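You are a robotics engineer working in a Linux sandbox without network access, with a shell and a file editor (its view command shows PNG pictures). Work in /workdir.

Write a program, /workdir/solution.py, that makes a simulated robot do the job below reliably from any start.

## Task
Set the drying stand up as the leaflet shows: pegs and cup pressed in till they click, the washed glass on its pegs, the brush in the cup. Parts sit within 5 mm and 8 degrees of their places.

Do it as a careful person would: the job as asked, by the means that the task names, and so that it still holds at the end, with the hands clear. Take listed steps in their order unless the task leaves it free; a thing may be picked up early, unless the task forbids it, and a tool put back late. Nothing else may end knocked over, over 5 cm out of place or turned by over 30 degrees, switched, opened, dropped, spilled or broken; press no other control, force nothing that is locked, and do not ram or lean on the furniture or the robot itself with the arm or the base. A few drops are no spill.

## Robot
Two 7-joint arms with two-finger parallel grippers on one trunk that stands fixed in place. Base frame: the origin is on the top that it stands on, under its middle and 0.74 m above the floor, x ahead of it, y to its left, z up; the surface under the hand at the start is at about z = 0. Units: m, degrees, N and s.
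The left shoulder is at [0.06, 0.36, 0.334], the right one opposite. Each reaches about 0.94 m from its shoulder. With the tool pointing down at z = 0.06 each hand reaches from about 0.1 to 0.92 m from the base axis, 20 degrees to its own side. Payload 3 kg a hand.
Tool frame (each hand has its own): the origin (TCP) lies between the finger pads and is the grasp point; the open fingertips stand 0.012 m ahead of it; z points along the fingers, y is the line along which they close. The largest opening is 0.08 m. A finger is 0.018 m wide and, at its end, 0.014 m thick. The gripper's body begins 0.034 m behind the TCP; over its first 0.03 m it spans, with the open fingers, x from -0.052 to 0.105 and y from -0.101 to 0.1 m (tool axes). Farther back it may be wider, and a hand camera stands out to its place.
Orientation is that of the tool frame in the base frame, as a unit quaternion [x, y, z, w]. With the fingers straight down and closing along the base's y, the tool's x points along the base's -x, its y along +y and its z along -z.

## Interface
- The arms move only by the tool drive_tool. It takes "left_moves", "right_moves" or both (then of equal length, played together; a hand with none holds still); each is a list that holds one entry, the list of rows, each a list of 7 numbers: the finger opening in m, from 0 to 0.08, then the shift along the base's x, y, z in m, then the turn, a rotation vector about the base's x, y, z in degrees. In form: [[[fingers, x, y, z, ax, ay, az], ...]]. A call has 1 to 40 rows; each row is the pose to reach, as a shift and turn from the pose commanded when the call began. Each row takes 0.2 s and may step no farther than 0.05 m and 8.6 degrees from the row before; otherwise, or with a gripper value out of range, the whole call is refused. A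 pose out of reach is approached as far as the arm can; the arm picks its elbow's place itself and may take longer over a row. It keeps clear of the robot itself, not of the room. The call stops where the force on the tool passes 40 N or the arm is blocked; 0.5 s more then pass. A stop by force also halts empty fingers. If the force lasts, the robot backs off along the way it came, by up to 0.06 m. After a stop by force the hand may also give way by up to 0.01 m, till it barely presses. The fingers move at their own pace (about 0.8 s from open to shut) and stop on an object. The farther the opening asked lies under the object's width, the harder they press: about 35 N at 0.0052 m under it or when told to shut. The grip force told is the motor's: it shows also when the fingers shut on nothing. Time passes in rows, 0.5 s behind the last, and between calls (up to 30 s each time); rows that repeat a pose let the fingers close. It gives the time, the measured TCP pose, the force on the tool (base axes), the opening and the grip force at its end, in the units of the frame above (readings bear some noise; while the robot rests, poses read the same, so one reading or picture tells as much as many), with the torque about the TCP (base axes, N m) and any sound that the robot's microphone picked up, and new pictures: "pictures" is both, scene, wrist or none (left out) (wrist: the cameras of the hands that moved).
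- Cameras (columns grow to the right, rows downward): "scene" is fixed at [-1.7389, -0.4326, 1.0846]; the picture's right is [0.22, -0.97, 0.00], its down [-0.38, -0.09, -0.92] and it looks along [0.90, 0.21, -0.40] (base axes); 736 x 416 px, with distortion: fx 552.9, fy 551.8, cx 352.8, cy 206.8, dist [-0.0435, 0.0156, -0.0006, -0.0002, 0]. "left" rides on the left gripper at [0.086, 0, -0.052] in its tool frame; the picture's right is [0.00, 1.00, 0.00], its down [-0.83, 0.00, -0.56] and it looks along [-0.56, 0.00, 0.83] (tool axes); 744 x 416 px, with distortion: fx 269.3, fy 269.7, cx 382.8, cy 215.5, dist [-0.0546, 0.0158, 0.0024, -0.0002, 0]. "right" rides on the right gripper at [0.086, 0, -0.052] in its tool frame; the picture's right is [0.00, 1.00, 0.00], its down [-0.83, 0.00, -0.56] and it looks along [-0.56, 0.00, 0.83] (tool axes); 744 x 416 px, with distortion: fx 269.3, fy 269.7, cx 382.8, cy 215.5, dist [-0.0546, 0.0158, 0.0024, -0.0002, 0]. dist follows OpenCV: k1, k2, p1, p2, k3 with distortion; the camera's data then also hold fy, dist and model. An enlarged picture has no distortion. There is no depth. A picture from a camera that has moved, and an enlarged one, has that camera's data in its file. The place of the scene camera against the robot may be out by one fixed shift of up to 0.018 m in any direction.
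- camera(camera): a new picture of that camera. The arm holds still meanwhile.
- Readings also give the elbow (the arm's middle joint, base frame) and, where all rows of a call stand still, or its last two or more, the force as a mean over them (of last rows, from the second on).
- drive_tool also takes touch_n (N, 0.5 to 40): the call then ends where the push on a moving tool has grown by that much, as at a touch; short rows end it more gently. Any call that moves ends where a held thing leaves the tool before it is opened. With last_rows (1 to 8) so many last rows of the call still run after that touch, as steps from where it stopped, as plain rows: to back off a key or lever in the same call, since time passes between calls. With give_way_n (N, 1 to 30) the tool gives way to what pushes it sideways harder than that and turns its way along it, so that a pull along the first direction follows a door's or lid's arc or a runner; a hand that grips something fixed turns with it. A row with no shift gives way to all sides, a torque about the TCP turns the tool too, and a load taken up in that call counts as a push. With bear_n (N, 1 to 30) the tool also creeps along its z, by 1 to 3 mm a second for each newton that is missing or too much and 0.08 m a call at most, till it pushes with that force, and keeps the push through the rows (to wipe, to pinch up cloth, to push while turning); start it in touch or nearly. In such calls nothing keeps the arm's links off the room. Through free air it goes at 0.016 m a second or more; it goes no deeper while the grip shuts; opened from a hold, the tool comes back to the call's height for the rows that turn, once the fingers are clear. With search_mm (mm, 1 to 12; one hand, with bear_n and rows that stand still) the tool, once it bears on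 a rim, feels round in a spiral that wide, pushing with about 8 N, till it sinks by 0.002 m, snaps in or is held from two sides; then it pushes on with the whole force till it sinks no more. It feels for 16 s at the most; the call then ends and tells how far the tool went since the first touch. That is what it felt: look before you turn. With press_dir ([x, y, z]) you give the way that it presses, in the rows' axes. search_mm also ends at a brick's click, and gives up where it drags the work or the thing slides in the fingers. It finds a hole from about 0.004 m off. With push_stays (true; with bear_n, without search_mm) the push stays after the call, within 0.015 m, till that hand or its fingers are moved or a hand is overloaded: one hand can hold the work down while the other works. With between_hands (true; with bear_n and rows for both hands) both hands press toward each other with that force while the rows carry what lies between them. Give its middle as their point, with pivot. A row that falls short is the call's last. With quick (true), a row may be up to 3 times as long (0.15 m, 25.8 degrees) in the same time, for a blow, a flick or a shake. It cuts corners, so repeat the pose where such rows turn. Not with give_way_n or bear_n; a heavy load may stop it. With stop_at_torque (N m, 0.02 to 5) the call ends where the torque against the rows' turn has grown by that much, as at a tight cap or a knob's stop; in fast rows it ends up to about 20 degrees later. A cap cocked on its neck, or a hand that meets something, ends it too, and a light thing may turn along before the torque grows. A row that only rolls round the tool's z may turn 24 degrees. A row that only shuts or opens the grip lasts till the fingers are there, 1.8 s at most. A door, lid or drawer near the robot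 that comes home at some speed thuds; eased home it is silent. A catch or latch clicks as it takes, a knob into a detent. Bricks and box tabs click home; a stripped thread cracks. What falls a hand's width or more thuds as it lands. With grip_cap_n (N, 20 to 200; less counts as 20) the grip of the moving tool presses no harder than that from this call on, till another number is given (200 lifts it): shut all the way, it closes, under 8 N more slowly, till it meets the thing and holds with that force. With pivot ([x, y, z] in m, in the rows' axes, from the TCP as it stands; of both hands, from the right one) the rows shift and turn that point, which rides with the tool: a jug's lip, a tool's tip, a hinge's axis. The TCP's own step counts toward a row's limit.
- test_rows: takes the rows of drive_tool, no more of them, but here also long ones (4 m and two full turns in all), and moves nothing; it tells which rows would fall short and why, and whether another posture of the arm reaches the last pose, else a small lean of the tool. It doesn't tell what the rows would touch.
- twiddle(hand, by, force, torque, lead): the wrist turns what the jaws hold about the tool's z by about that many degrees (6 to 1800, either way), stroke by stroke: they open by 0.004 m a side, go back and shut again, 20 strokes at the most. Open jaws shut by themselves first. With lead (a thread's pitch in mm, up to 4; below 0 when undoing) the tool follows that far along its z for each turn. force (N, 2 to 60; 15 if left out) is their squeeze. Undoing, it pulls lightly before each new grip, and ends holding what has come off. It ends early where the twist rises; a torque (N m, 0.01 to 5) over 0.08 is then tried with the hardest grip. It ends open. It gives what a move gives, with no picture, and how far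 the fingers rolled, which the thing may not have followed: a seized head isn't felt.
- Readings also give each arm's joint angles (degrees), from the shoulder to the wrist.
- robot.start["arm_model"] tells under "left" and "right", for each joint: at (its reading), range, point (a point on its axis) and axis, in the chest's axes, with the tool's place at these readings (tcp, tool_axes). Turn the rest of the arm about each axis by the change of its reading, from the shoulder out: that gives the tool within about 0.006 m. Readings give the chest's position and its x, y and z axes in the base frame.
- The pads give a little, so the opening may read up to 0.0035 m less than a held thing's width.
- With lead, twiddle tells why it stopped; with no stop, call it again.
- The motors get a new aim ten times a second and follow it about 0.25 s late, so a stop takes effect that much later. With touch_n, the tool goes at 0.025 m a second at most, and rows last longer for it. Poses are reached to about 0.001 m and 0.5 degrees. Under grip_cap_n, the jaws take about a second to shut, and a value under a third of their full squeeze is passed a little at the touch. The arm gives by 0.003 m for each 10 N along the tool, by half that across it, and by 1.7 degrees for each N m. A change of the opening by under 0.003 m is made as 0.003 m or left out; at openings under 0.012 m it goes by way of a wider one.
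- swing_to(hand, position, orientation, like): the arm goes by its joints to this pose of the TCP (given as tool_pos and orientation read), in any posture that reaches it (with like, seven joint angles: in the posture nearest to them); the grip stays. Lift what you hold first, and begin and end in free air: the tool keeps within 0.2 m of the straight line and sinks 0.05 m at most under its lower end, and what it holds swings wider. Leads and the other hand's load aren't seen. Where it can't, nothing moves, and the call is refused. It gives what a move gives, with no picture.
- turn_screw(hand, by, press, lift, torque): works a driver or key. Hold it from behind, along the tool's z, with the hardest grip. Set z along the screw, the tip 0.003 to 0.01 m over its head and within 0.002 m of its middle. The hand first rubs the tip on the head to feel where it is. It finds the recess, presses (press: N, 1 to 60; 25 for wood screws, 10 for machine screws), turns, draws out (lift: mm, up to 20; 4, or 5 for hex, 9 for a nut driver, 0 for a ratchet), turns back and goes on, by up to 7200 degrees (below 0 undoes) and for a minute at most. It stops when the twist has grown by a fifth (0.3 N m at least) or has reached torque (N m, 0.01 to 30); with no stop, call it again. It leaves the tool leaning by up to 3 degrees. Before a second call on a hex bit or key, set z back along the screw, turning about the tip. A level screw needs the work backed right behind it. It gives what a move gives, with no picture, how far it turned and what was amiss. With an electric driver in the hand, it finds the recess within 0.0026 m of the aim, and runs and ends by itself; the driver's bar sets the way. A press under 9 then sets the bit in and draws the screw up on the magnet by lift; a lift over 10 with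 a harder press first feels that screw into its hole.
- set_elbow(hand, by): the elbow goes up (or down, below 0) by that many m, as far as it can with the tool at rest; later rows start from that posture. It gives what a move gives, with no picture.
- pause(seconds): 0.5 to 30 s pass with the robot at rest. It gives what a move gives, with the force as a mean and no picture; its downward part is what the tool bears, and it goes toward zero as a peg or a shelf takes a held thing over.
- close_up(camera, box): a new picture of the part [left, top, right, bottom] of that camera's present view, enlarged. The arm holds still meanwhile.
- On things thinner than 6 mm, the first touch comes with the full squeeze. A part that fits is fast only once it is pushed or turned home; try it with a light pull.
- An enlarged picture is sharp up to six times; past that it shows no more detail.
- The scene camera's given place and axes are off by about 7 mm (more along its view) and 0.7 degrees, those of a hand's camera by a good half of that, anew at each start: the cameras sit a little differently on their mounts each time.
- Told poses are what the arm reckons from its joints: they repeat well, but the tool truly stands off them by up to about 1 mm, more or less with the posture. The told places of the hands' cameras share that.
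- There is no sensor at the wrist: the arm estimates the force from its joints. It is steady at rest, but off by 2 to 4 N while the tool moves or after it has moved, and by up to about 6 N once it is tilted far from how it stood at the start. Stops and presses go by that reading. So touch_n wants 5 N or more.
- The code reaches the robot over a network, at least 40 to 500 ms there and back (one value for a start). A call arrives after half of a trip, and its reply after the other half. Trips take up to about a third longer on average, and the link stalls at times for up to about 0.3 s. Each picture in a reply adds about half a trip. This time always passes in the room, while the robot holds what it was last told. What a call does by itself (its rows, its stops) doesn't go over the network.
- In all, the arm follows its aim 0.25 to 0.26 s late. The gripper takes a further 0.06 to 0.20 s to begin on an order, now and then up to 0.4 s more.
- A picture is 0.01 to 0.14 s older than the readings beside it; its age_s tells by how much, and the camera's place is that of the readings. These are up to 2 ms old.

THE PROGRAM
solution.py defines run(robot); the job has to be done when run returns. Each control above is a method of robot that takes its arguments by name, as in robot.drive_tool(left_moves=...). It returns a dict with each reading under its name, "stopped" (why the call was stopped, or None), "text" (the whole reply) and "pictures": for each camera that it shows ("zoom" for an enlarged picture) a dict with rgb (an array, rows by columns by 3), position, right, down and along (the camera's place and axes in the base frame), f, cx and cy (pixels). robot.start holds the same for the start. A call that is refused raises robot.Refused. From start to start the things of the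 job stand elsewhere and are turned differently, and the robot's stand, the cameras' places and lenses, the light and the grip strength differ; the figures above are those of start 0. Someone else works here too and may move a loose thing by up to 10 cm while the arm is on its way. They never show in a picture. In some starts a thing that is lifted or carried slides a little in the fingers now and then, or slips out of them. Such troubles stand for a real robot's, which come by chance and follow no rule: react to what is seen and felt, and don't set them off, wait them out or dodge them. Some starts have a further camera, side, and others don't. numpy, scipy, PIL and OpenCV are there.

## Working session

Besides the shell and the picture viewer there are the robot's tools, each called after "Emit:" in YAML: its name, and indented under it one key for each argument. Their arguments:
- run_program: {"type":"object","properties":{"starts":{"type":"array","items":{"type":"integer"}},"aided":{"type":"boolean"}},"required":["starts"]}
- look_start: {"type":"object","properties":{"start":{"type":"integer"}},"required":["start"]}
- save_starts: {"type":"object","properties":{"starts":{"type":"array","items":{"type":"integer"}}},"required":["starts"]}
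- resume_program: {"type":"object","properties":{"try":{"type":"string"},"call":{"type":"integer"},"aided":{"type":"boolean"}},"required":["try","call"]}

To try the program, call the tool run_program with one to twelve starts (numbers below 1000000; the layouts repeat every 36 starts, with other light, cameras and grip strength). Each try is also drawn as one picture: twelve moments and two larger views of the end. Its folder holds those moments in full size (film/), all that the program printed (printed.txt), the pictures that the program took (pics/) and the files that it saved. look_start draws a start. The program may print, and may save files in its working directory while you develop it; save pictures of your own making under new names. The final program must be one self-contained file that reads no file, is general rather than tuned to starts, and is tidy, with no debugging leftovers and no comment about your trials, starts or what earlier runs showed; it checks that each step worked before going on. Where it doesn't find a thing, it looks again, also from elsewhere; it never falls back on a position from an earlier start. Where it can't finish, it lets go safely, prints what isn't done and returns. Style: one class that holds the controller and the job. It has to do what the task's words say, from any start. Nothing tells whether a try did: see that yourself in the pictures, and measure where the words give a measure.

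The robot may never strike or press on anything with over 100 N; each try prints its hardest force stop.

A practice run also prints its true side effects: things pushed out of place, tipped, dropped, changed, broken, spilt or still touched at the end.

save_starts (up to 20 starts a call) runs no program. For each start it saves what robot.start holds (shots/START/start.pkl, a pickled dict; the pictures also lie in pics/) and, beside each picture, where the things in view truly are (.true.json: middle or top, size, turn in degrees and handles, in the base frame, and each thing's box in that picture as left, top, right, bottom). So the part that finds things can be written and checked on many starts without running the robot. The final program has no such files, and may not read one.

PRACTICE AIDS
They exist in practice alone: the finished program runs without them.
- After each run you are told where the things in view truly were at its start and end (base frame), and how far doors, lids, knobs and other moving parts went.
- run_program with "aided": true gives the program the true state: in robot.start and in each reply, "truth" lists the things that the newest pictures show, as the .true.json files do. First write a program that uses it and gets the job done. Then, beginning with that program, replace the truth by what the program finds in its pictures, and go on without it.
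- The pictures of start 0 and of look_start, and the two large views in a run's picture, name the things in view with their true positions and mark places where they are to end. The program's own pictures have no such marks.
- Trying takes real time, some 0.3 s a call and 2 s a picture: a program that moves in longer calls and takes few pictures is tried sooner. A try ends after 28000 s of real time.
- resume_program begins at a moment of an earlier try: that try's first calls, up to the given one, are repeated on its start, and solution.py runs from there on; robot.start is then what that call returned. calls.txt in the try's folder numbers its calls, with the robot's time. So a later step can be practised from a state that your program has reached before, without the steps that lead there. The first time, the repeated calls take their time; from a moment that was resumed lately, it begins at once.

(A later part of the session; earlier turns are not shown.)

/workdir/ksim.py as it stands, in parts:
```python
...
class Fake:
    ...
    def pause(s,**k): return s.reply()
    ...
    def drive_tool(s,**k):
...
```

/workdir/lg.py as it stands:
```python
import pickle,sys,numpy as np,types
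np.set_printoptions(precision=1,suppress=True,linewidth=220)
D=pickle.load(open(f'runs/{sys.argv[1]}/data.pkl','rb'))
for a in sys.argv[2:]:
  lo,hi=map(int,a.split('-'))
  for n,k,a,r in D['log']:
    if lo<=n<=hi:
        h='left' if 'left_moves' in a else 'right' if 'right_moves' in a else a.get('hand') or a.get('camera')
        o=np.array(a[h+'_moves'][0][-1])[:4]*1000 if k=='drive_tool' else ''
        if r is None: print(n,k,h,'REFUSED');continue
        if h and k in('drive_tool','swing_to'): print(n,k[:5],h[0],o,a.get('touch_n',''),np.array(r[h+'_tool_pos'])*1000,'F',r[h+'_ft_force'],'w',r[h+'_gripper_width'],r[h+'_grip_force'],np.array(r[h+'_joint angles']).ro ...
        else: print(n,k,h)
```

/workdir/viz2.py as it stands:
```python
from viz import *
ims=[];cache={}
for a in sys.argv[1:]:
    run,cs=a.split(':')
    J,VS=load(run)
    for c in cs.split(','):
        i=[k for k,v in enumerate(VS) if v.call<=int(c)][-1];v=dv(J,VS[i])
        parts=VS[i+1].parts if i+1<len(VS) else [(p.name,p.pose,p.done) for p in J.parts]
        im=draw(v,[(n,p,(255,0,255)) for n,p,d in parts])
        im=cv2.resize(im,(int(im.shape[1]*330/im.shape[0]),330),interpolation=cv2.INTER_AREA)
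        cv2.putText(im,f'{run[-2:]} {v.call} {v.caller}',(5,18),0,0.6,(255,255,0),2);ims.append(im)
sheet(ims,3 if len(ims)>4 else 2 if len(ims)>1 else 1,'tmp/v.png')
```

```bash
cd /workdir && cat src/e_class.py
```

```text
class Setback(Exception):
    """A step did not work out and has to be tried anew."""


class DryingStand:
    """The controller of the two arms and the job that they do."""

    def __init__(self, robot):
        self.robot = robot
        self.now = robot.start
        self.stand = None
        self.parts = [Record(name=name, pose=None, sure=False, done=False) for name, _ in STEPS]
        self.filled = {}
        self.tried = []
        self.surveyed = False
        self.held = dict.fromkeys(HANDS)
        self.opening = dict.fromkeys(HANDS, OPEN)
        self.mount = {hand: frame() for hand in HANDS}
        self.white = {hand: np.ones(3) for hand in HANDS}
        self.lens = {hand: make_view(robot.start["pictures"][hand], hand) for hand in HANDS}
        for hand, lens in self.lens.items():
            lens.on_tool = np.linalg.inv(self.tool(hand)) @ lens.told
        self.random = np.random.default_rng(0)

    # ----- Readings and moves -----

    def joints(self, hand):
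        return np.array(self.now[hand + "_joint angles"], float)

    def tool(self, hand):
        return frame(Rotation.from_quat(self.now[hand + "_orientation"]).as_matrix(), self.now[hand + "_tool_pos"])

    def width(self, hand):
        return self.now[hand + "_gripper_width"]

    def grip_of(self, hand):
        return make_grip(np.linalg.inv(self.held[hand].pose), self.held[hand].width)

    def drive(self, hand, goal=None, opening=None, step=0.03, rest=0, **options):
        """Moves the tool straight toward the goal; it has to get there unless it is told to feel for something."""
        shift, spin = pose_gap(self.tool(hand), goal) if goal is not None else (np.zeros(3), np.zeros(3))
        if opening is not None:
            self.opening[hand] = float(np.clip(opening, 0, OPEN))
        count = min(int(max(np.linalg.norm(shift) / step, np.linalg.norm(spin) / 7)) + 1, 40 - rest)
        shares = list(np.arange(1, count + 1) / count) + [1.0] * rest
        rows = [[self.opening[hand], *(np.r_[shift, spin] * share).tolist()] for share in shares]
        self.now = self.robot.drive_tool(**{hand + "_moves": [rows]}, **options)
        if self.held[hand] and self.width(hand) < EMPTY:
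            raise Setback(f"the {self.held[hand].part.name} has left the {hand} hand")
        if goal is not None and "touch_n" not in options and self.distance_to(hand, goal) > 0.005:
            raise Setback(f"the {hand} hand fell short: {self.now['stopped']}")

    def distance_to(self, hand, pose):
        return np.linalg.norm(pose[:3, 3] - self.tool(hand)[:3, 3])

    def swing(self, hand, joints):
        """Swings the arm to these joint readings; where it finds no way, in halves, and a short stretch by rows."""
        start, goal = self.joints(hand), link_frames(hand, joints)[7]
        try:
            self.now = self.robot.swing_to(
                hand=hand, position=goal[:3, 3].tolist(), like=joints.tolist(),
                orientation=Rotation.from_matrix(goal[:3, :3]).as_quat().tolist())
        except self.robot.Refused:
            if np.abs((joints - start) * JOINT_SWEEP).max() < 16:
                return self.drive(hand, goal)
            self.swing(hand, (start + joints) / 2)
            if posture_gap(hand, self.joints(hand), (start + joints) / 2) > 0.04:
                raise Setback(f"the {hand} arm does not follow its route") from None
            self.swing(hand, joints)
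        if self.now["stopped"]:
            raise Setback(f"the {hand} arm was stopped: {self.now['stopped']}")

    def travel(self, hand, joints):
        """Takes the arm to these joint readings along a route that is free."""
        self.tried.append((hand, link_frames(hand, joints)[7]))
        for _ in range(6):
            for corner in self.route(hand, self.joints(hand), joints):
                self.swing(hand, corner)
                if posture_gap(hand, self.joints(hand), corner) > 0.02:
                    break
            if self.distance_to(hand, self.tried[-1][1]) < 0.005 and posture_gap(hand, self.joints(hand), joints) < 0.07:
                return
        raise Setback(f"the {hand} arm does not follow its route")

    def go(self, hand, joints):
        """Parks the other arm and takes this one to these joint readings."""
        if np.abs(self.joints(other_hand(hand)) - PARKED).max() > 8:
            self.travel(other_hand(hand), PARKED)
        self.travel(hand, joints)

    # ----- Clearances -----

    def room_distance(self, points):
        """How far points are from the table, the board, the base, the leaflet and the walls."""
        if self.stand is None:
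            return points[..., 2] - LEAFLET_TOP * (points[..., 0] > 0.48) - 0.14 * (points[..., 0] <= 0.48)
        p = out_of(self.stand, points.reshape(-1, 3))
        x, y, z = p.T
        lean = np.radians(LEAFLET_LEAN)
        face = (LEAFLET_FOOT - x) * np.cos(lean) + (z - BOARD_TOP) * np.sin(lean)
        leaflet = np.max([face, np.abs(y) - LEAFLET_HALF, z - LEAFLET_TOP], 0)
        boxes = [box_distance(p, *box) for box in (BOARD, BASE, NEXT_TABLE)]
        return np.min([z, BACK_WALL - x, y - SIDE_WALL, leaflet, *boxes], 0).reshape(points.shape[:-1])

    def clutter(self, skip=()):
        """Points on the holders and on the parts, but for those to skip and those in a hand."""
        if self.stand is None:
            return np.full((1, 3), 10.0)
        skip = [*skip, *(load.part for load in self.held.values() if load)]
        parts = [part for part in self.parts if part.pose is not None and all(part is not other for other in skip)]
        return np.concatenate([into(self.stand, holder_points())] + [into(part.pose, skin(part.name)) for part in parts])

    def hand_clearance(self, poses, opening, skip=None):
        """The least distance of the hand from the room and the parts, at each tool pose."""
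        boxes = hand_boxes(opening)
        gap = np.minimum(self.room_distance(into(poses, box_edge_points(boxes))).min(-1), 0.04)
        points = self.clutter([skip])
        low, high = boxes[:, 0].min(0), boxes[:, 1].max(0)
        for i in np.flatnonzero(gap > 0):
            local = out_of(poses[i], points)
            local = local[((local > low - gap[i]) & (local < high + gap[i])).all(1)]
            gap[i] = box_distance(local[:, None], boxes[:, 0], boxes[:, 1]).min(initial=gap[i])
        return gap

    def load_clearance(self, hand, poses):
        """The least distance of the held part from the room and the other parts."""
        load = self.held[hand]
        if not load:
            return np.full(len(poses), 0.04)
        points = into(poses @ load.pose, skin(load.part.name, 0.012))
        return np.minimum(self.room_distance(points), cKDTree(self.clutter()).query(points)[0]).min(-1)

    def arm_slack(self, hand, joints, other_joints=PARKED):
        """How much more than needed the arm keeps off the room, the parts and the robot itself."""
        other = other_hand(hand)
        balls, radii = arm_balls(link_frames(hand, joints))
        links = len(ARM_BALLS)
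        arm = balls[:, 8:links]
        room = np.minimum(self.room_distance(arm), cKDTree(self.clutter()).query(arm)[0]) - radii[8:links]
        other_balls, other_radii = arm_balls(link_frames(other, other_joints))
        return np.min([
            room.min(-1) - 0.022,
            ball_gap(balls[:, 8:], radii[8:], *FIXED) - 0.012,
            ball_gap(arm, radii[8:links], other_balls, other_radii) - 0.02,
            ball_gap(balls[:, links:], radii[links:], other_balls[:links], other_radii[:links]) - 0.02,
            ball_gap(balls[:, FOREARM + 2:], radii[FOREARM + 2:], balls[:, :10], radii[:10]) - 0.012,
            ball_gap(balls[:, links:], radii[links:], balls[:, 14:FOREARM + 3], radii[14:FOREARM + 3]) - 0.005], 0)

    # ----- Planning -----

    def route(self, hand, start, goal):
        """The corners of a free route in joint space, cut into swings that stay near a straight line.

        Trees of free stretches grow from both ends, first straight up and then at random, till they meet.
        """
        other = other_hand(hand)

        def slack(joints):
            poses = link_frames(hand, joints)[:, 7]
            near = np.minimum(self.hand_clearance(poses, self.opening[hand]), self.load_clearance(hand, poses))
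            between = hands_gap(self.tool(other), self.opening[other], poses, self.opening[hand])
            return np.min([self.arm_slack(hand, joints, self.joints(other)), near - 0.025, between - 0.035], 0)

        ends = np.minimum(slack(np.array([start, goal])) - 0.002, 0)

        def free(a, b):
            path = joint_line(a, b)
            need = np.minimum(*[np.minimum(end + 0.0005 * np.abs(path - q).max(1), 0) for end, q in zip(ends, (start, goal))])
            return all((slack(path[i::4]) >= need[i::4]).all() for i in range(min(4, len(path))))

        def nearest(tree, joints):
            return min(tree, key=lambda branch: np.linalg.norm((branch[-1] - joints) * JOINT_SWEEP))

        if free(start, goal):
            return swings(hand, start, goal)
        trees = [[start]], [[goal]]
        for count in range(500):
            ours, theirs = trees[count % 2], trees[1 - count % 2]
            if count < 8:
                branch = ours[-1]
                path = straight_path(hand, branch[-1], moved(link_frames(hand, branch[-1])[7], 0.05 * UP))
                tip = branch[-1] if path is None else path[-1]
            else:
                aim = self.random.dirichlet((1, 1, 1)) @ [start, goal, PARKED] + self.random.normal(0, 10 + count / 10, 7)
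                branch = nearest(ours, aim)
                tip = branch[-1] + (aim - branch[-1]) * min(1, self.random.choice((12, 25, 50)) / np.abs(aim - branch[-1]).max())
            if joint_room(tip) > 3 and free(branch[-1], tip):
                ours.append(branch + [tip])
                if free(tip, (rest := nearest(theirs, tip))[-1]):
                    points, corners = (ours[-1] + rest[::-1])[::-1 if count % 2 else 1], []
                    while len(points) > 1:
                        far = next(i for i in range(len(points) - 1, 0, -1) if i == 1 or free(points[0], points[i]))
                        corners, points = corners + swings(hand, points[0], points[far]), points[far:]
                    return corners
        raise Setback(f"the {hand} arm has no free route")

    def reach(self, hand, poses):
        """For each tool pose the best posture that is free, and its cost; infinite where there is none.

        Poses far over on the other arm's side cost more; so do those like ones already tried in this step, so that
        a new try goes another way.
        """
        cost, best = np.full(len(poses), np.inf), np.zeros((len(poses), 7))
        for first in range(0, len(poses), 150):
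            joints, index = postures(hand, poses[first:first + 150])
            strain = ((joints - JOINT_EASY) / 90) ** 2 @ JOINT_WEIGHT + (np.maximum(18 - joint_room(joints), 0) / 10) ** 2
            order = np.lexsort((strain, index))
            joints, index, strain = joints[order], index[order] + first, strain[order]
            rank = np.arange(len(index)) - np.searchsorted(index, index)
            for low, high in ((0, 1), (1, 4), (4, 10), (10, 16), (16, 22), (22, 28)):
                tried = np.flatnonzero((rank >= low) & (rank < high) & (strain < np.minimum(cost[index], 5)))
                if len(tried):
                    slack = self.arm_slack(hand, joints[tried])
                    total = strain[tried] + np.where(slack > 0, (np.maximum(0.03 - slack, 0) / 0.02) ** 2, np.inf)
                    for i, value in zip(tried, total):
                        if value < cost[index[i]]:
                            cost[index[i]], best[index[i]] = value, joints[i]
        cost += (np.maximum(-np.sign(ARM_FOOT[hand][1]) * poses[:, 1, 3] - 0.24, 0) / 0.05) ** 2
        for _, pose in (entry for entry in self.tried if entry[0] == hand):
            alike = np.sum(poses[:, :3, :3] * pose[:3, :3], (1, 2)) > 2.88
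            cost += 3.0 * (alike & (np.linalg.norm(poses[:, :3, 3] - pose[:3, 3], axis=1) < 0.08))
        return cost, best

    def way_out(self, hand, joints, shift, opening, skip, other_joints=PARKED):
        """The posture at the end of a straight shift of the tool, if that way is free."""
        path = straight_path(hand, joints, moved(link_frames(hand, joints)[7], shift))
        if path is None or joint_room(path).min() < 3 or np.abs(np.diff(path, axis=0)).max() > 9:
            return None
        gap = self.hand_clearance(link_frames(hand, path)[:, 7], opening, skip).min()
        return path[-1] if gap > 0.0005 and self.arm_slack(hand, path, other_joints).min() > -0.004 else None

    def stances(self, hand, part, part_pose, ways, step=15.0):
        """The postures in which a hand has a part at a pose by one of these grips, cheapest first."""
        which, rolls = combinations(np.arange(len(ways), dtype=int), np.arange(0, 360, step))
        entries = np.array([way.pose @ frame(turn(2, way.skew)) for way in ways]).reshape(-1, 4, 4)
        poses = axis_frame(part_pose[:3, 3], part_pose[:3, 2]) @ frame(turn(2, rolls)) @ entries[which]
        usable = (np.abs(poses[:, 2, 1]) < 0.6) & (poses[:, 2, 2] < -0.3)
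        usable[usable] = ball_gap(into(poses[usable], HAND_BALLS[:, :3]), HAND_BALLS[:, 3], *FIXED) > 0.012
        which, poses = which[usable], poses[usable]
        spans = np.array([way.span for way in ways])[which]
        cramp, openings = np.full(len(poses), np.inf), spans + SPARE
        for spare, extra in ((SPARE, 0), (SPARE / 2, 1), (SPARE / 4, 3)):
            for span in set(spans[(cramp > extra) & (spans + spare <= OPEN)]):
                chosen = np.flatnonzero((spans == span) & (cramp > extra))
                gap = self.hand_clearance(poses[chosen], span + spare, part)
                value = np.where(gap > 0.001, (np.maximum(0.008 - gap, 0) / 0.004) ** 2 + extra, np.inf)
                better = value < cramp[chosen]
                cramp[chosen[better]], openings[chosen[better]] = value[better], span + spare
        cost = cramp + np.array([way.cost for way in ways])[which] + (poses[:, 2, 1] / 0.25) ** 2 + 2 * (1 + poses[:, 2, 2])
        eyes = into(poses, CAMERA_AT[None]) + 0.06 * UP
        sight = eyes + np.linspace(0, 0.85, 14)[:, None] * (middle_of(part.name, part_pose) - eyes)
        cost += 2 * (cKDTree(self.clutter([part])).query(sight, distance_upper_bound=0.012)[0].min(-1, initial=1) < 0.012)
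        order, found = np.argsort(cost)[:min(np.isfinite(cost).sum(), 1200)], []
        for first in range(0, len(order), 120):
            chosen = order[first:first + 120]
            found += [Record(hand=hand, grip=ways[which[i]], part_pose=part_pose, pose=poses[i], opening=openings[i],
                             joints=joints, cost=cost[i] + strain)
                      for i, strain, joints in zip(chosen, *self.reach(hand, poses[chosen])) if strain < np.inf]
            if len(found) > 30:
                break
        return sorted(found, key=lambda stance: stance.cost)

    def open_stance(self, stances, part, shifts, graze=0.0015):
        """The first of the stances that has a free way in, with that way and the posture from which it starts."""
        things = self.clutter([part])
        for stance in stances[:25]:
            points = into(stance.part_pose, skin(part.name, 0.005))
            near = things[part_distance(part.name, out_of(stance.part_pose, things)) < 0.12]
            for stance.shift in shifts(stance):
                steps = np.linspace(0, 1, 14)[:, None, None] * stance.shift
                gaps = np.hstack([self.room_distance(points + steps), part_distance(part.name, out_of(stance.part_pose, near - steps))])
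                passing = np.min(hand_gaps((points - steps).reshape(-1, 3), stance.pose, stance.opening))
                if passing > 0.001 and (gaps > np.minimum(gaps[0], 0.004) - graze).all():
                    stance.over = self.way_out(stance.hand, stance.joints, stance.shift, stance.opening, part)
                    if stance.over is not None:
                        return stance
        return None

    def plan_put(self, hand, part, place, ways):
        """How a hand can bring a part down to its place by one of these grips."""
        return self.open_stance(self.stances(hand, part, place.pose, ways), part, lambda _: [place.rise * UP])

    def plan_take(self, part, place):
        """How to pick a part up: by a grip that also puts it in, or by one from which the other hand takes it."""
        offers = []
        for hand in HANDS:
            for final, ways, step in ((True, putting_grips(part.name), 15), (False, passing_grips(part.name), 7.5)):
                stances = self.stances(hand, part, part.pose, ways, step)
                offers += [(stance.cost + 2.5 * (not final), final, stance) for stance in stances[:12]]
        refused = []
        for cost, final, stance in sorted(offers, key=lambda offer: offer[0]):
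            key = stance.hand, id(stance.grip)
            if key not in refused and len(refused) < 10 and self.open_stance([stance], part, ways_in):
                if (self.plan_put(stance.hand, part, place, [stance.grip]) if final
                        else self.plan_handover(stance.hand, part, place, stance.grip)):
                    stance.cost, stance.final = cost, final
                    return stance
                refused.append(key)
        return None

    def plan_lift(self, part):
        """How to pick a part up by any grip at all, if need be nudging a neighbour."""
        stances = [stance for hand in HANDS for stance in self.stances(hand, part, part.pose, lifting_grips(part.name), 10)]
        stances.sort(key=lambda stance: stance.cost)
        return self.open_stance(stances, part, ways_in) or self.open_stance(stances, part, ways_in, 0.005)

    def plan_rest(self, hand, place):
        """Where a hand can put its part down; if a place is given, so that the part can be taken for it from there."""
        part, shape = self.held[hand].part, KINDS[self.held[hand].part.name]
        local = plan_grid((-0.11, -0.45), (0.11, 0.45), 0, 0.015).reshape(-1, 3)
        spots = into(self.stand, local)
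        edge = np.abs(box_distance(local[:, :2], *np.array(BOARD)[:, :2]))
        room = np.min([cKDTree(self.clutter()[:, :2]).query(spots[:, :2])[0], box_distance(local, *BASE), edge + 0.015,
                       LEAFLET_FOOT - local[:, 0] - 0.03, spots[:, 0] - 0.2], 0)
        roomy = []
        for _ in range(4):
            roomy.append(spots[room.argmax()])
            room[np.linalg.norm(spots - roomy[-1], axis=1) < 0.07] = -1
        things = cKDTree(self.clutter())
        for tilts in (shape.flat, (60, 120), (0, 30, 150, 180)):
            poses = np.concatenate([self.resting_poses(part.name, spot, tilts, 45) for spot in roomy])
            poses = poses[things.query(into(poses, skin(part.name)))[0].min(-1) > 0.01]
            offers = [stance for pose in poses for stance in self.stances(hand, part, pose, [self.grip_of(hand)])[:1]]
            offers.sort(key=lambda stance: stance.cost)
            if offers := list(islice((stance for stance in offers if self.open_stance([stance], part, ways_in)), 8)):
                break
        for stance in offers if place else ():
            if self.plan_take(Record(name=part.name, pose=stance.part_pose), place):
                return stance
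        return offers[0] if offers else None

    def plan_handover(self, giver, part, place, grip):
        """Where the two hands can meet so that the other takes a part by a grip that puts it in."""
        taker, side = other_hand(giver), 1 if giver == "left" else -1
        puts = self.stances(taker, part, place.pose, putting_grips(part.name))
        ways = list({id(stance.grip): stance.grip for stance in puts}.values())[:8]
        if not ways:
            return None
        which, rolls = combinations(np.arange(len(ways)), np.arange(0, 360, 30.0))
        holds = frame(turn(2, rolls)) @ np.array([way.pose for way in ways])[which]
        gap = np.concatenate([passing_gap(grip, holds[which == i], way.width) for i, way in enumerate(ways)])
        facing = holds[:, :2, 0] @ grip.pose[:2, 2]
        awkward = np.array([way.cost for way in ways])[which] + 0.5 * (1 - facing) + (np.maximum(0.006 - gap, 0) / 0.002) ** 2
        chosen = [i for i in np.argsort(awkward) if gap[i] > 0.002][:5]
        x, y, z, heading, tilt, roll = combinations(
            (0.24, 0.32), (-0.06, 0.06), (0.14, 0.21), -side * np.array([65, 90, 115]), (35, 55, 75), (-40, -20, 0, 20, 40))
        roll = roll - np.degrees(np.arctan2(grip.pose[1, 2], grip.pose[0, 2]))
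        meets = frame(turn(2, heading) @ turn(1, tilt) @ turn(2, roll), np.column_stack([x, y, z]))
        give_cost, give = self.reach(giver, meets @ grip.pose)
        give_cost += 6 * z
        best = np.argsort(give_cost)[:150]
        best = best[np.isfinite(give_cost[best])]
        best = best[self.hand_clearance(meets[best] @ grip.pose, grip.width + SPARE, part) > 0.025]
        offers = []
        for i in chosen:
            take_cost, take = self.reach(taker, meets[best] @ holds[i])
            offers += [(awkward[i] + give_cost[m] + take_cost[k], i, m, take[k]) for k, m in enumerate(best) if take_cost[k] < np.inf]
        for cost, i, m, take in sorted(offers, key=lambda offer: offer[0])[:40]:
            way, gives = ways[which[i]], meets[m] @ grip.pose
            over = self.way_out(taker, take, 0.06 * meets[m, :3, 2], way.width + SPARE, part, give[m])
            if over is not None and self.way_out(giver, give[m], -0.09 * gives[:3, 2], grip.width + SPARE, part, take) is not None:
                return Record(cost=cost, give=give[m], over=over, grip=make_grip(holds[i], way.width))
        return None

    def plan_view(self, hand, target, distance, yaws, slants=(0,), sides=(0,)):
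        """The cost and posture of the best of these views of a point by a hand's camera."""
        yaw, slant, side = combinations(yaws, slants, sides)
        axes = turn(2, side) @ turn(1, slant) @ turn(2, yaw - side) @ turn(1, 180) @ turn(2, 90)
        camera = frame(turn(1, -CAMERA_LEAN) @ turn(2, 90), CAMERA_AT)
        poses = frame(axes, target - distance * axes[:, :, 2]) @ np.linalg.inv(camera)
        cost, joints = self.reach(hand, poses)
        cost += (slant / 25) ** 2 + np.where(self.hand_clearance(poses, self.opening[hand]) > 0.025, 0, np.inf)
        return cost.min(), joints[cost.argmin()]
```

```bash
cd /workdir && python lg.py 024_start16 54-96 | cut -c1-260; sed -n 55,64p runs/024_start16/calls.txt | cut -c1-300
```

```text
54 close_up left
55 drive l [  0.    0.   -0.2 -41.7] 7 [389.4  76.7 111.5] F [2.2, 0.7, -0.5] w 0.0061 44.4 [ 15   7  24 150  -8  24 -29] 
56 close_up left
57 drive l [ 0.   0.   0.3 -1.9] 7 [389.5  76.7 109.6] F [0.7, -0.4, 0.3] w 0.0061 44.0 [ 15   8  24 150  -8  23 -28] 
58 drive l [  0.   0.   0. -20.] 7 [389.4  76.7 101.3] F [1.9, -0.1, -2.0] w 0.0061 43.9 [ 16   9  23 150 -10  22 -27] stopped in row 1 (left hand): the force on the tool changed by as much as was asked; the commanded pose now li
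59 drive l [0. 0. 0. 0.]  [390.3  77.5  96.2] F [-2.4, 2.2, 8.0] w 0.0063 44.0 [ 15  10  23 149 -11  22 -28] 
60 drive l [0. 0. 0. 0.]  [390.6  76.2  92. ] F [-6.2, 2.0, 31.5] w 0.0063 44.2 [ 16  11  23 149 -12  21 -26] 
61 drive l [23.  0.  0.  0.]  [390.1  76.2  92.1] F [1.0, 0.6, 0.5] w 0.0231 0.0 [ 16  11  23 149 -12  21 -26] 
62 drive l [23.  0.  0. 60.]  [390.4  78.3 141.6] F [0.7, -0.8, -0.4] w 0.0231 0.0 [ 14   2  26 150  -2  29 -33] 
63 pause None
64 drive l [23.  0.  0.  0.]  [390.4  78.  141.3] F [0.4, -0.8, -0.1] w 0.0231 0.1 [ 14   2  26 150  -2  29 -33] 
65 swing l   [391.1  76.7 157. ] F [1.2, 0.0, -1.5] w 0.0231 0.1 [ 14  -1  27 150   1  31 -65] 
66 camera left
67 drive l [23.  -1.1 -0.4 -0.4]  [389.8  76.5 156.1] F [2.1, -0.1, 0.4] w 0.0231 0.1 [ 14   0  27 149   1  32 -65] 
68 drive l [ 23.    0.2  -0.2 -64.5] 7 [389.7  76.   91.8] F [1.2, -0.6, 0.3] w 0.0231 0.0 [ 15  11  23 149 -12  21 -56] 
69 drive l [0. 0. 0. 0.]  [389.4  76.2  91.3] F [1.8, -0.2, 0.9] w 0.0061 43.9 [ 15  11  23 149 -12  21 -55] 
70 drive l [ 0.   0.6  0.1 65.3]  [390.8  76.3 156.9] F [0.3, -0.4, -10.0] w 0.0061 44.0 [ 13  -1  27 150   1  31 -65] 
71 swing l   [390.7  76.6 155.8] F [1.2, 0.0, -0.9] w 0.0061 44.1 [ 13   0  28 150   0  31  -4] 
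72 close_up left
73 pause None
74 swing l   [ 426.9 -265.7  338.2] F [0.1, 0.4, 2.2] w 0.0061 43.9 [ 28  33  22  92  75  70 -21] 
75 close_up right
76 close_up left
77 swing l   [389.1  77.9 150.7] F [1.3, -0.9, -0.1] w 0.0061 44.2 [  18    0   22  149   12   32 -105] 
78 close_up left
79 drive l [  0.   -0.1  -1.1 -41.4] 7 [389.   77.1 124.9] F [1.1, -0.5, 1.4] w 0.0061 44.1 [  18    5   22  150    9   27 -103] stopped in row 2 (left hand): the force on the tool changed by as much as was asked; the commanded pose now li
80 close_up left
81 drive l [  0.   -0.   -0.3 -17.5] 7 [389.1  77.1 124.9] F [-0.7, 0.3, -0.1] w 0.0061 43.6 [  18    5   22  150    9   27 -103] stopped in row 1 (left hand): the force on the tool changed by as much as was asked; the commanded pose now li
82 drive l [  0.   0.   0. -20.] 7 [389.1  77.  124.9] F [0.3, -0.3, 1.7] w 0.0061 43.9 [  18    5   22  150    9   27 -103] stopped in row 1 (left hand): the force on the tool changed by as much as was asked; the commanded pose now li
83 drive l [0. 0. 0. 0.]  [389.5  77.  123.1] F [5.1, 1.3, 7.5] w 0.0063 44.0 [  17    5   22  150    9   26 -103] 
84 drive l [ 0.   0.   0.  28.1] 20 [387.5  77.6 148.4] F [0.2, -0.7, -0.8] w 0.0063 44.4 [  17    1   23  150   11   30 -105] 
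85 pause None
86 swing l   [ 427.5 -266.3  337.7] F [-2.4, 1.6, 0.9] w 0.0063 43.5 [ 28  33  22  92  76  70 -21] 
87 close_up right
88 close_up left
89 swing l   [389.4  77.7 150.5] F [0.0, -0.1, 0.0] w 0.0063 43.9 [  16    0   24  150    1   31 -126] 
90 close_up left
91 drive l [  0.   -0.2  -0.7 -42. ] 7 [389.6  76.7 123.9] F [2.0, -0.5, 1.1] w 0.0063 44.3 [  16    5   23  149   -2   27 -123] stopped in row 2 (left hand): the force on the tool changed by as much as was asked; the commanded pose now li
92 close_up left
93 drive l [  0.   -0.2   0.2 -17.4] 7 [389.6  77.  123.9] F [1.5, 0.7, 0.9] w 0.0063 44.0 [  16    5   24  149   -2   27 -123] stopped in row 1 (left hand): the force on the tool changed by as much as was asked; the commanded pose now li
94 drive l [  0.   0.   0. -20.] 7 [389.7  77.  123.9] F [0.8, 0.5, 1.7] w 0.0063 43.9 [  16    5   24  149   -2   27 -123] stopped in row 1 (left hand): the force on the tool changed by as much as was asked; the commanded pose now li
95 drive l [0. 0. 0. 0.]  [389.9  77.  122.3] F [1.5, -2.7, 7.5] w 0.0063 43.5 [  16    5   24  150   -2   25 -124] 
96 drive l [ 0.  0.  0. 28.] 20 [388.7  78.5 147.6] F [1.1, -0.1, -1.0] w 0.0063 43.7 [  16    1   25  150    2   30 -126] 
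55 118.9 s drive_tool
56 119.0 s close_up
57 120.1 s drive_tool
58 121.5 s drive_tool
59 138.8 s drive_tool
60 141.8 s drive_tool
61 143.9 s drive_tool
62 145.6 s drive_tool
63 147.3 s pause
64 150.3 s drive_tool
```

```bash
cd /workdir && python viz2.py 024_start16:66,024_start16:72,024_start16:78,024_start16:80 2>&1 | tail -3; grep -n "snap" runs/023_start16/log.txt | head -3 | cut -c1-220; python lg.py 023_start16 54-63 | cut -c1-200
```

```text
    run,cs=a.split(':')
    ^^^^^^
ValueError: too many values to unpack (expected 2)
13:   [58] drive left [30, 4] [389.6  76.4  92.9] F [0.5, 0.3, 3.5] w 0.0061 44.1 the left tool went since the first touch: [-0.0006, -0.0014, -0.0123] | heard: snap | it sank and bears again, or is held from two sides
25:   [83] drive left [30, 4] [393.4 -70.4  91. ] F [-1.5, -0.5, 1.4] w 0.0057 43.8 the left tool went since the first touch: [0.0008, 0.0003, -0.009] | heard: snap | it sank and bears again, or is held from two sides
50:   [144] drive left [30, 4] [320.9  76.4  63.3] F [0.6, 1.1, 3.5] w 0.0063 44.3 the left tool went since the first touch: [0.0001, -0.0002, -0.0088] | heard: snap | it sank and bears again, or is held from two sides
54 close_up left
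55 drive l [  0.   -0.2   0.1 -42.1] 7 [388.6  76.9 110.6] F [1.0, 0.7, -1.1] w 0.0061 43.9 [ 15   7  24 150  -7  23 -29] 
56 close_up left
57 drive l [ 0.   0.7  0.6 -1.2] 7 [390.5  78.2 109.8] F [0.1, -1.5, -0.4] w 0.0061 43.5 [ 15   8  24 150  -9  24 -28] 
58 drive l [0. 0. 0. 0.]  [389.6  76.4  92.9] F [0.5, 0.3, 3.5] w 0.0061 44.1 [ 16  11  22 149 -12  22 -26] stopped in row 4 (left hand): it sank and bears again, or is held from two sides; the comman
59 drive l [23.  0.  0.  0.]  [390.3  76.   92.4] F [0.7, -0.2, 0.8] w 0.0231 0.0 [ 16  11  22 149 -12  22 -26] 
60 drive l [23.  0.  0. 60.]  [389.6  76.3 152.6] F [0.8, -0.9, 0.3] w 0.0231 0.1 [ 15   0  26 149   0  31 -34] 
61 close_up left
62 drive l [23.  0.  0.  0.]  [389.8  76.1 152.6] F [0.9, -0.9, 0.3] w 0.0231 0.1 [ 15   0  26 149  -1  31 -34] 
63 swing l   [389.8  76.3 202.7] F [1.8, 0.3, -1.0] w 0.0231 0.1 [ 15  -8  26 148   5  40 -38] 
```

View /workdir/tmp/v.png

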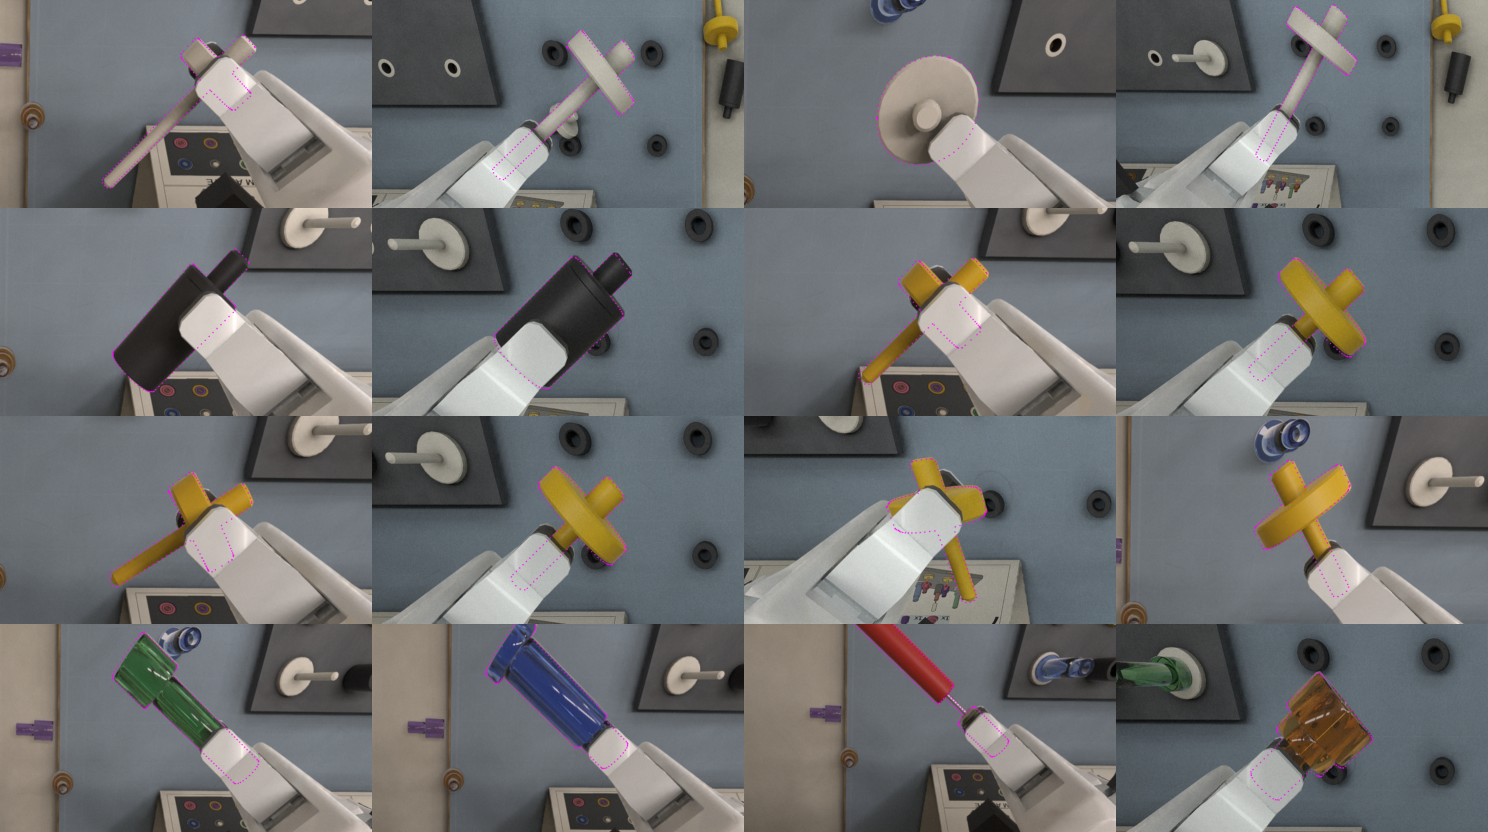

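```bash
cd /workdir && cat viz2.py | head -30; ls runs/024_start16/pics | head -40
```

```text
from viz import *
ims=[];cache={}
for a in sys.argv[1:]:
    run,cs=a.split(':')
    J,VS=load(run)
    for c in cs.split(','):
        i=[k for k,v in enumerate(VS) if v.call<=int(c)][-1];v=dv(J,VS[i])
        parts=VS[i+1].parts if i+1<len(VS) else [(p.name,p.pose,p.done) for p in J.parts]
        im=draw(v,[(n,p,(255,0,255)) for n,p,d in parts])
        im=cv2.resize(im,(int(im.shape[1]*330/im.shape[0]),330),interpolation=cv2.INTER_AREA)
        cv2.putText(im,f'{run[-2:]} {v.call} {v.caller}',(5,18),0,0.6,(255,255,0),2);ims.append(im)
sheet(ims,3 if len(ims)>4 else 2 if len(ims)>1 else 1,'tmp/v.png')
000_left.json
000_left.png
000_right.json
000_right.png
000_scene.json
000_scene.png
006_left.json
006_left.png
008_left.json
008_left.png
011_left.json
011_left.png
013_left.json
013_left.png
017_right.json
017_right.png
020_right.json
020_right.png
022_right.json
022_right.png
025_right.json
025_right.png
027_right.json
027_right.png
029_right.json
029_right.png
033_left.json
033_left.png
035_left.json
035_left.png
038_left.json
038_left.png
045_right.json
045_right.png
053_zoom.json
053_zoom.png
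057_zoom.json
057_zoom.png
068_zoom.json
068_zoom.png
```

```bash
cd /workdir && python viz2.py 024_start16:56,66,72,78,80,90 2>&1 | tail -3
```

```text
(no output)
```

View /workdir/tmp/v.png

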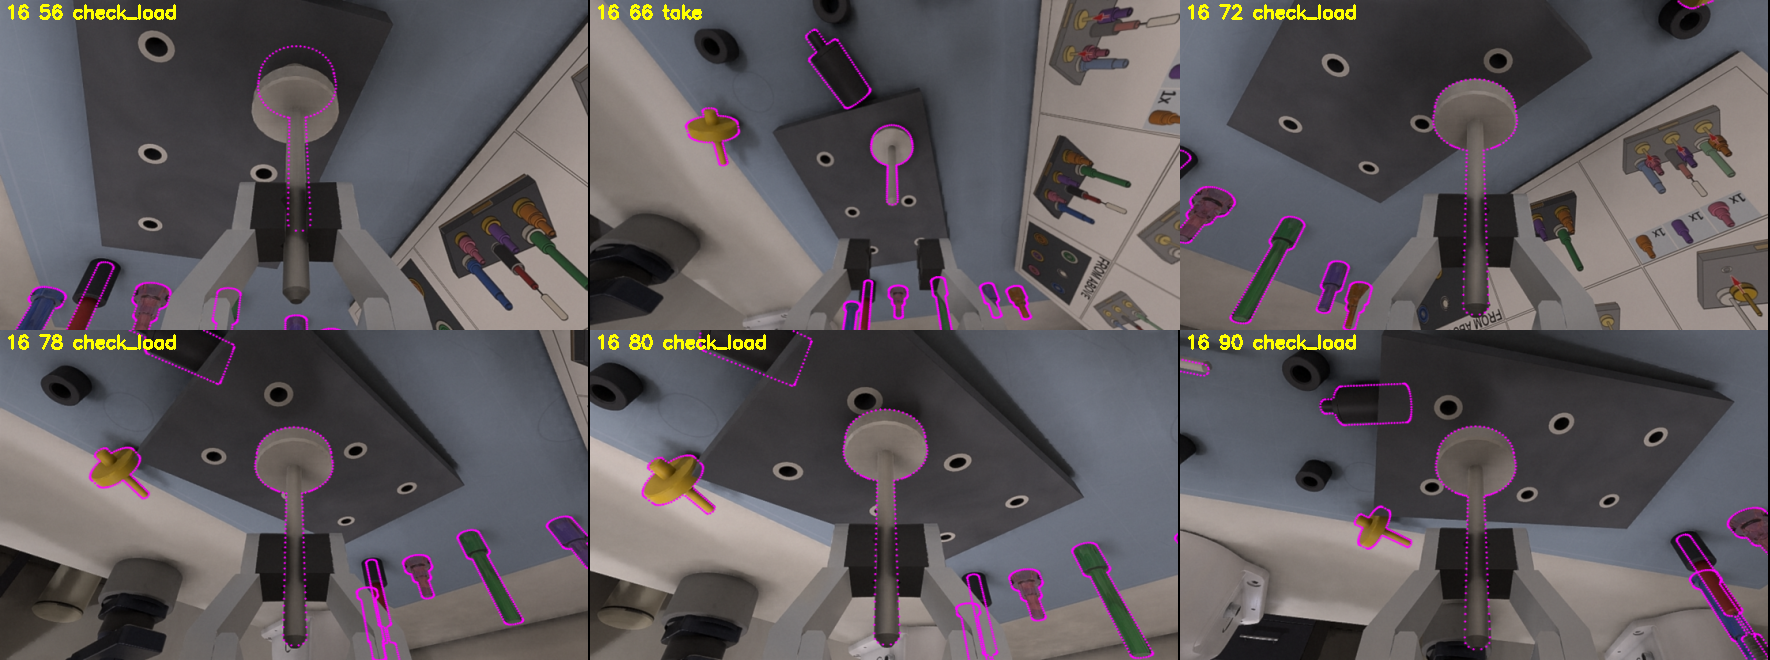

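```bash
cd /workdir && cp solution.py tmp/sol_ex9.py && cat > solution.py <<'E'
import re
def run(robot):
    def show(tag,r):
        print(tag,r['left_tool_pos'],r['left_ft_force'],r['left_gripper_width'],r['stopped'],[l for l in r['text'].split('\n') if not re.match(r'(left|right|time_s|chest|truth|head pan)',l)])
    show('start',robot.start)
    show('pause',robot.pause(seconds=1))
    show('zero',robot.drive_tool(left_moves=[[[0,0,0,0,0,0,0]]*3]))
    show('pause',robot.pause(seconds=1))
    show('up5 touch',robot.drive_tool(left_moves=[[[0,0,0,0.005,0,0,0]]],touch_n=5))
    show('up5 touch',robot.drive_tool(left_moves=[[[0,0,0,0.005,0,0,0]]],touch_n=5))
    show('up10 touch',robot.drive_tool(left_moves=[[[0,0,0,0.012,0,0,0]]],touch_n=5))
    show('pause',robot.pause(seconds=1))
E
```

```text
(no output)
```

Emit:
resume_program:
  try: "024_start16"
  call: 60
  aided: true

```text
start 16: the program ran to its end; ended at 151 s after 7 calls; force stops 0; side effects: ds long0 is still touched; picture: runs/025_start16/film.png
truly, at the start (base frame, m): green glass downstem middle [0.396, -0.214, 0.057], turned -169.0 degrees; blue glass mouth tube middle [0.216, -0.262, 0.054], turned 35.0 degrees; orange glass bowl middle [0.532, -0.289, 0.035], turned 95.0 degrees; purple glass reducer middle [0.481, -0.26, 0.036], turned 169.0 degrees; pink glass bowl middle [0.32, -0.227, 0.034], turned 59.0 degrees; red stem brush middle [0.275, -0.188, 0.075], turned -90.0 degrees; long white peg middle [0.26, 0.197, 0.032], turned -69.0 degrees; long white peg middle [0.365, 0.29, 0.031], turned 5.0 degrees; short yellow peg middle [0.398, 0.354, 0.03], turned 69.0 degrees; short yellow peg middle [0.444, 0.215, 0.03], turned 161.0 degrees; short yellow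 peg middle [0.229, 0.125, 0.03], turned -26.0 degrees; black brush cup middle [0.363, 0.151, 0.024], turned 17.0 degrees; drying stand leaflet middle [0.622, 0.002, 0.144], turned -90.0 degrees; blue work board middle [0.465, 0.002, 0.021], turned -90.0 degrees; slate drying base middle [0.355, 0.002, 0.021], turned -90.0 degrees
truly, at the end (base frame, m): green glass downstem middle [0.396, -0.214, 0.057], turned -169.0 degrees; blue glass mouth tube middle [0.216, -0.262, 0.054], turned 35.0 degrees; orange glass bowl middle [0.532, -0.289, 0.035], turned 95.0 degrees; purple glass reducer middle [0.481, -0.26, 0.036], turned 169.0 degrees; pink glass bowl middle [0.32, -0.227, 0.034], turned 59.0 degrees; red stem brush middle [0.275, -0.188, 0.075], turned -90.0 degrees; long white peg middle [0.389, 0.078, 0.066], turned -148.0 degrees; long white peg middle [0.366, 0.29, 0.031], turned 5.0 degrees; short yellow peg middle [0.398, 0.354, 0.03], turned 69.0 degrees; short yellow peg middle [0.444, 0.215, 0.03], turned 161.0 degrees; short yellow peg middle [0.229, 0.125, 0.03], turned -26.0 degrees; black brush cup middle [0.363, 0.151, 0.024], turned 17.0 degrees; slate drying base middle [0.355, 0.003, 0.021], turned -90.0 degrees; blue work board middle [0.465, 0.002, 0.021], turned -90.0 degrees; drying stand leaflet middle [0.622, 0.002, 0.144], turned -90.0 degrees
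start [0.3906, 0.0764, 0.0922] [-6.2, 2.0, 31.5] 0.0063 None ['heard: snap']
pause [0.3907, 0.0763, 0.0922] [-6.0, 1.8, 31.2] 0.0063 None []
zero [0.3907, 0.0762, 0.0921] [-5.9, 1.6, 31.0] 0.0063 None []
pause [0.3908, 0.0762, 0.0921] [-5.8, 1.8, 28.8] 0.0063 None []
up5 touch [0.3906, 0.0763, 0.0921] [-1.8, -0.9, 13.7] 0.0063 None []
up5 touch [0.3903, 0.0767, 0.0921] [0.7, -2.0, 2.7] 0.0063 None []
up10 touch [0.3902, 0.0769, 0.092] [-2.5, 0.1, 0.1] 0.0063 stopped in row 1 (left hand): the force on the tool changed by as much as was asked; the commanded pose now lies on the row's line, as far along as the tool got ["stopped in row 1 (left hand): the force on the tool changed by as much as was asked; the commanded pose now lies on the row's line, as far along as the tool got"]
pause [0.3902, 0.0772, 0.092] [-2.0, -2.1, 0.0] 0.0063 None []
```

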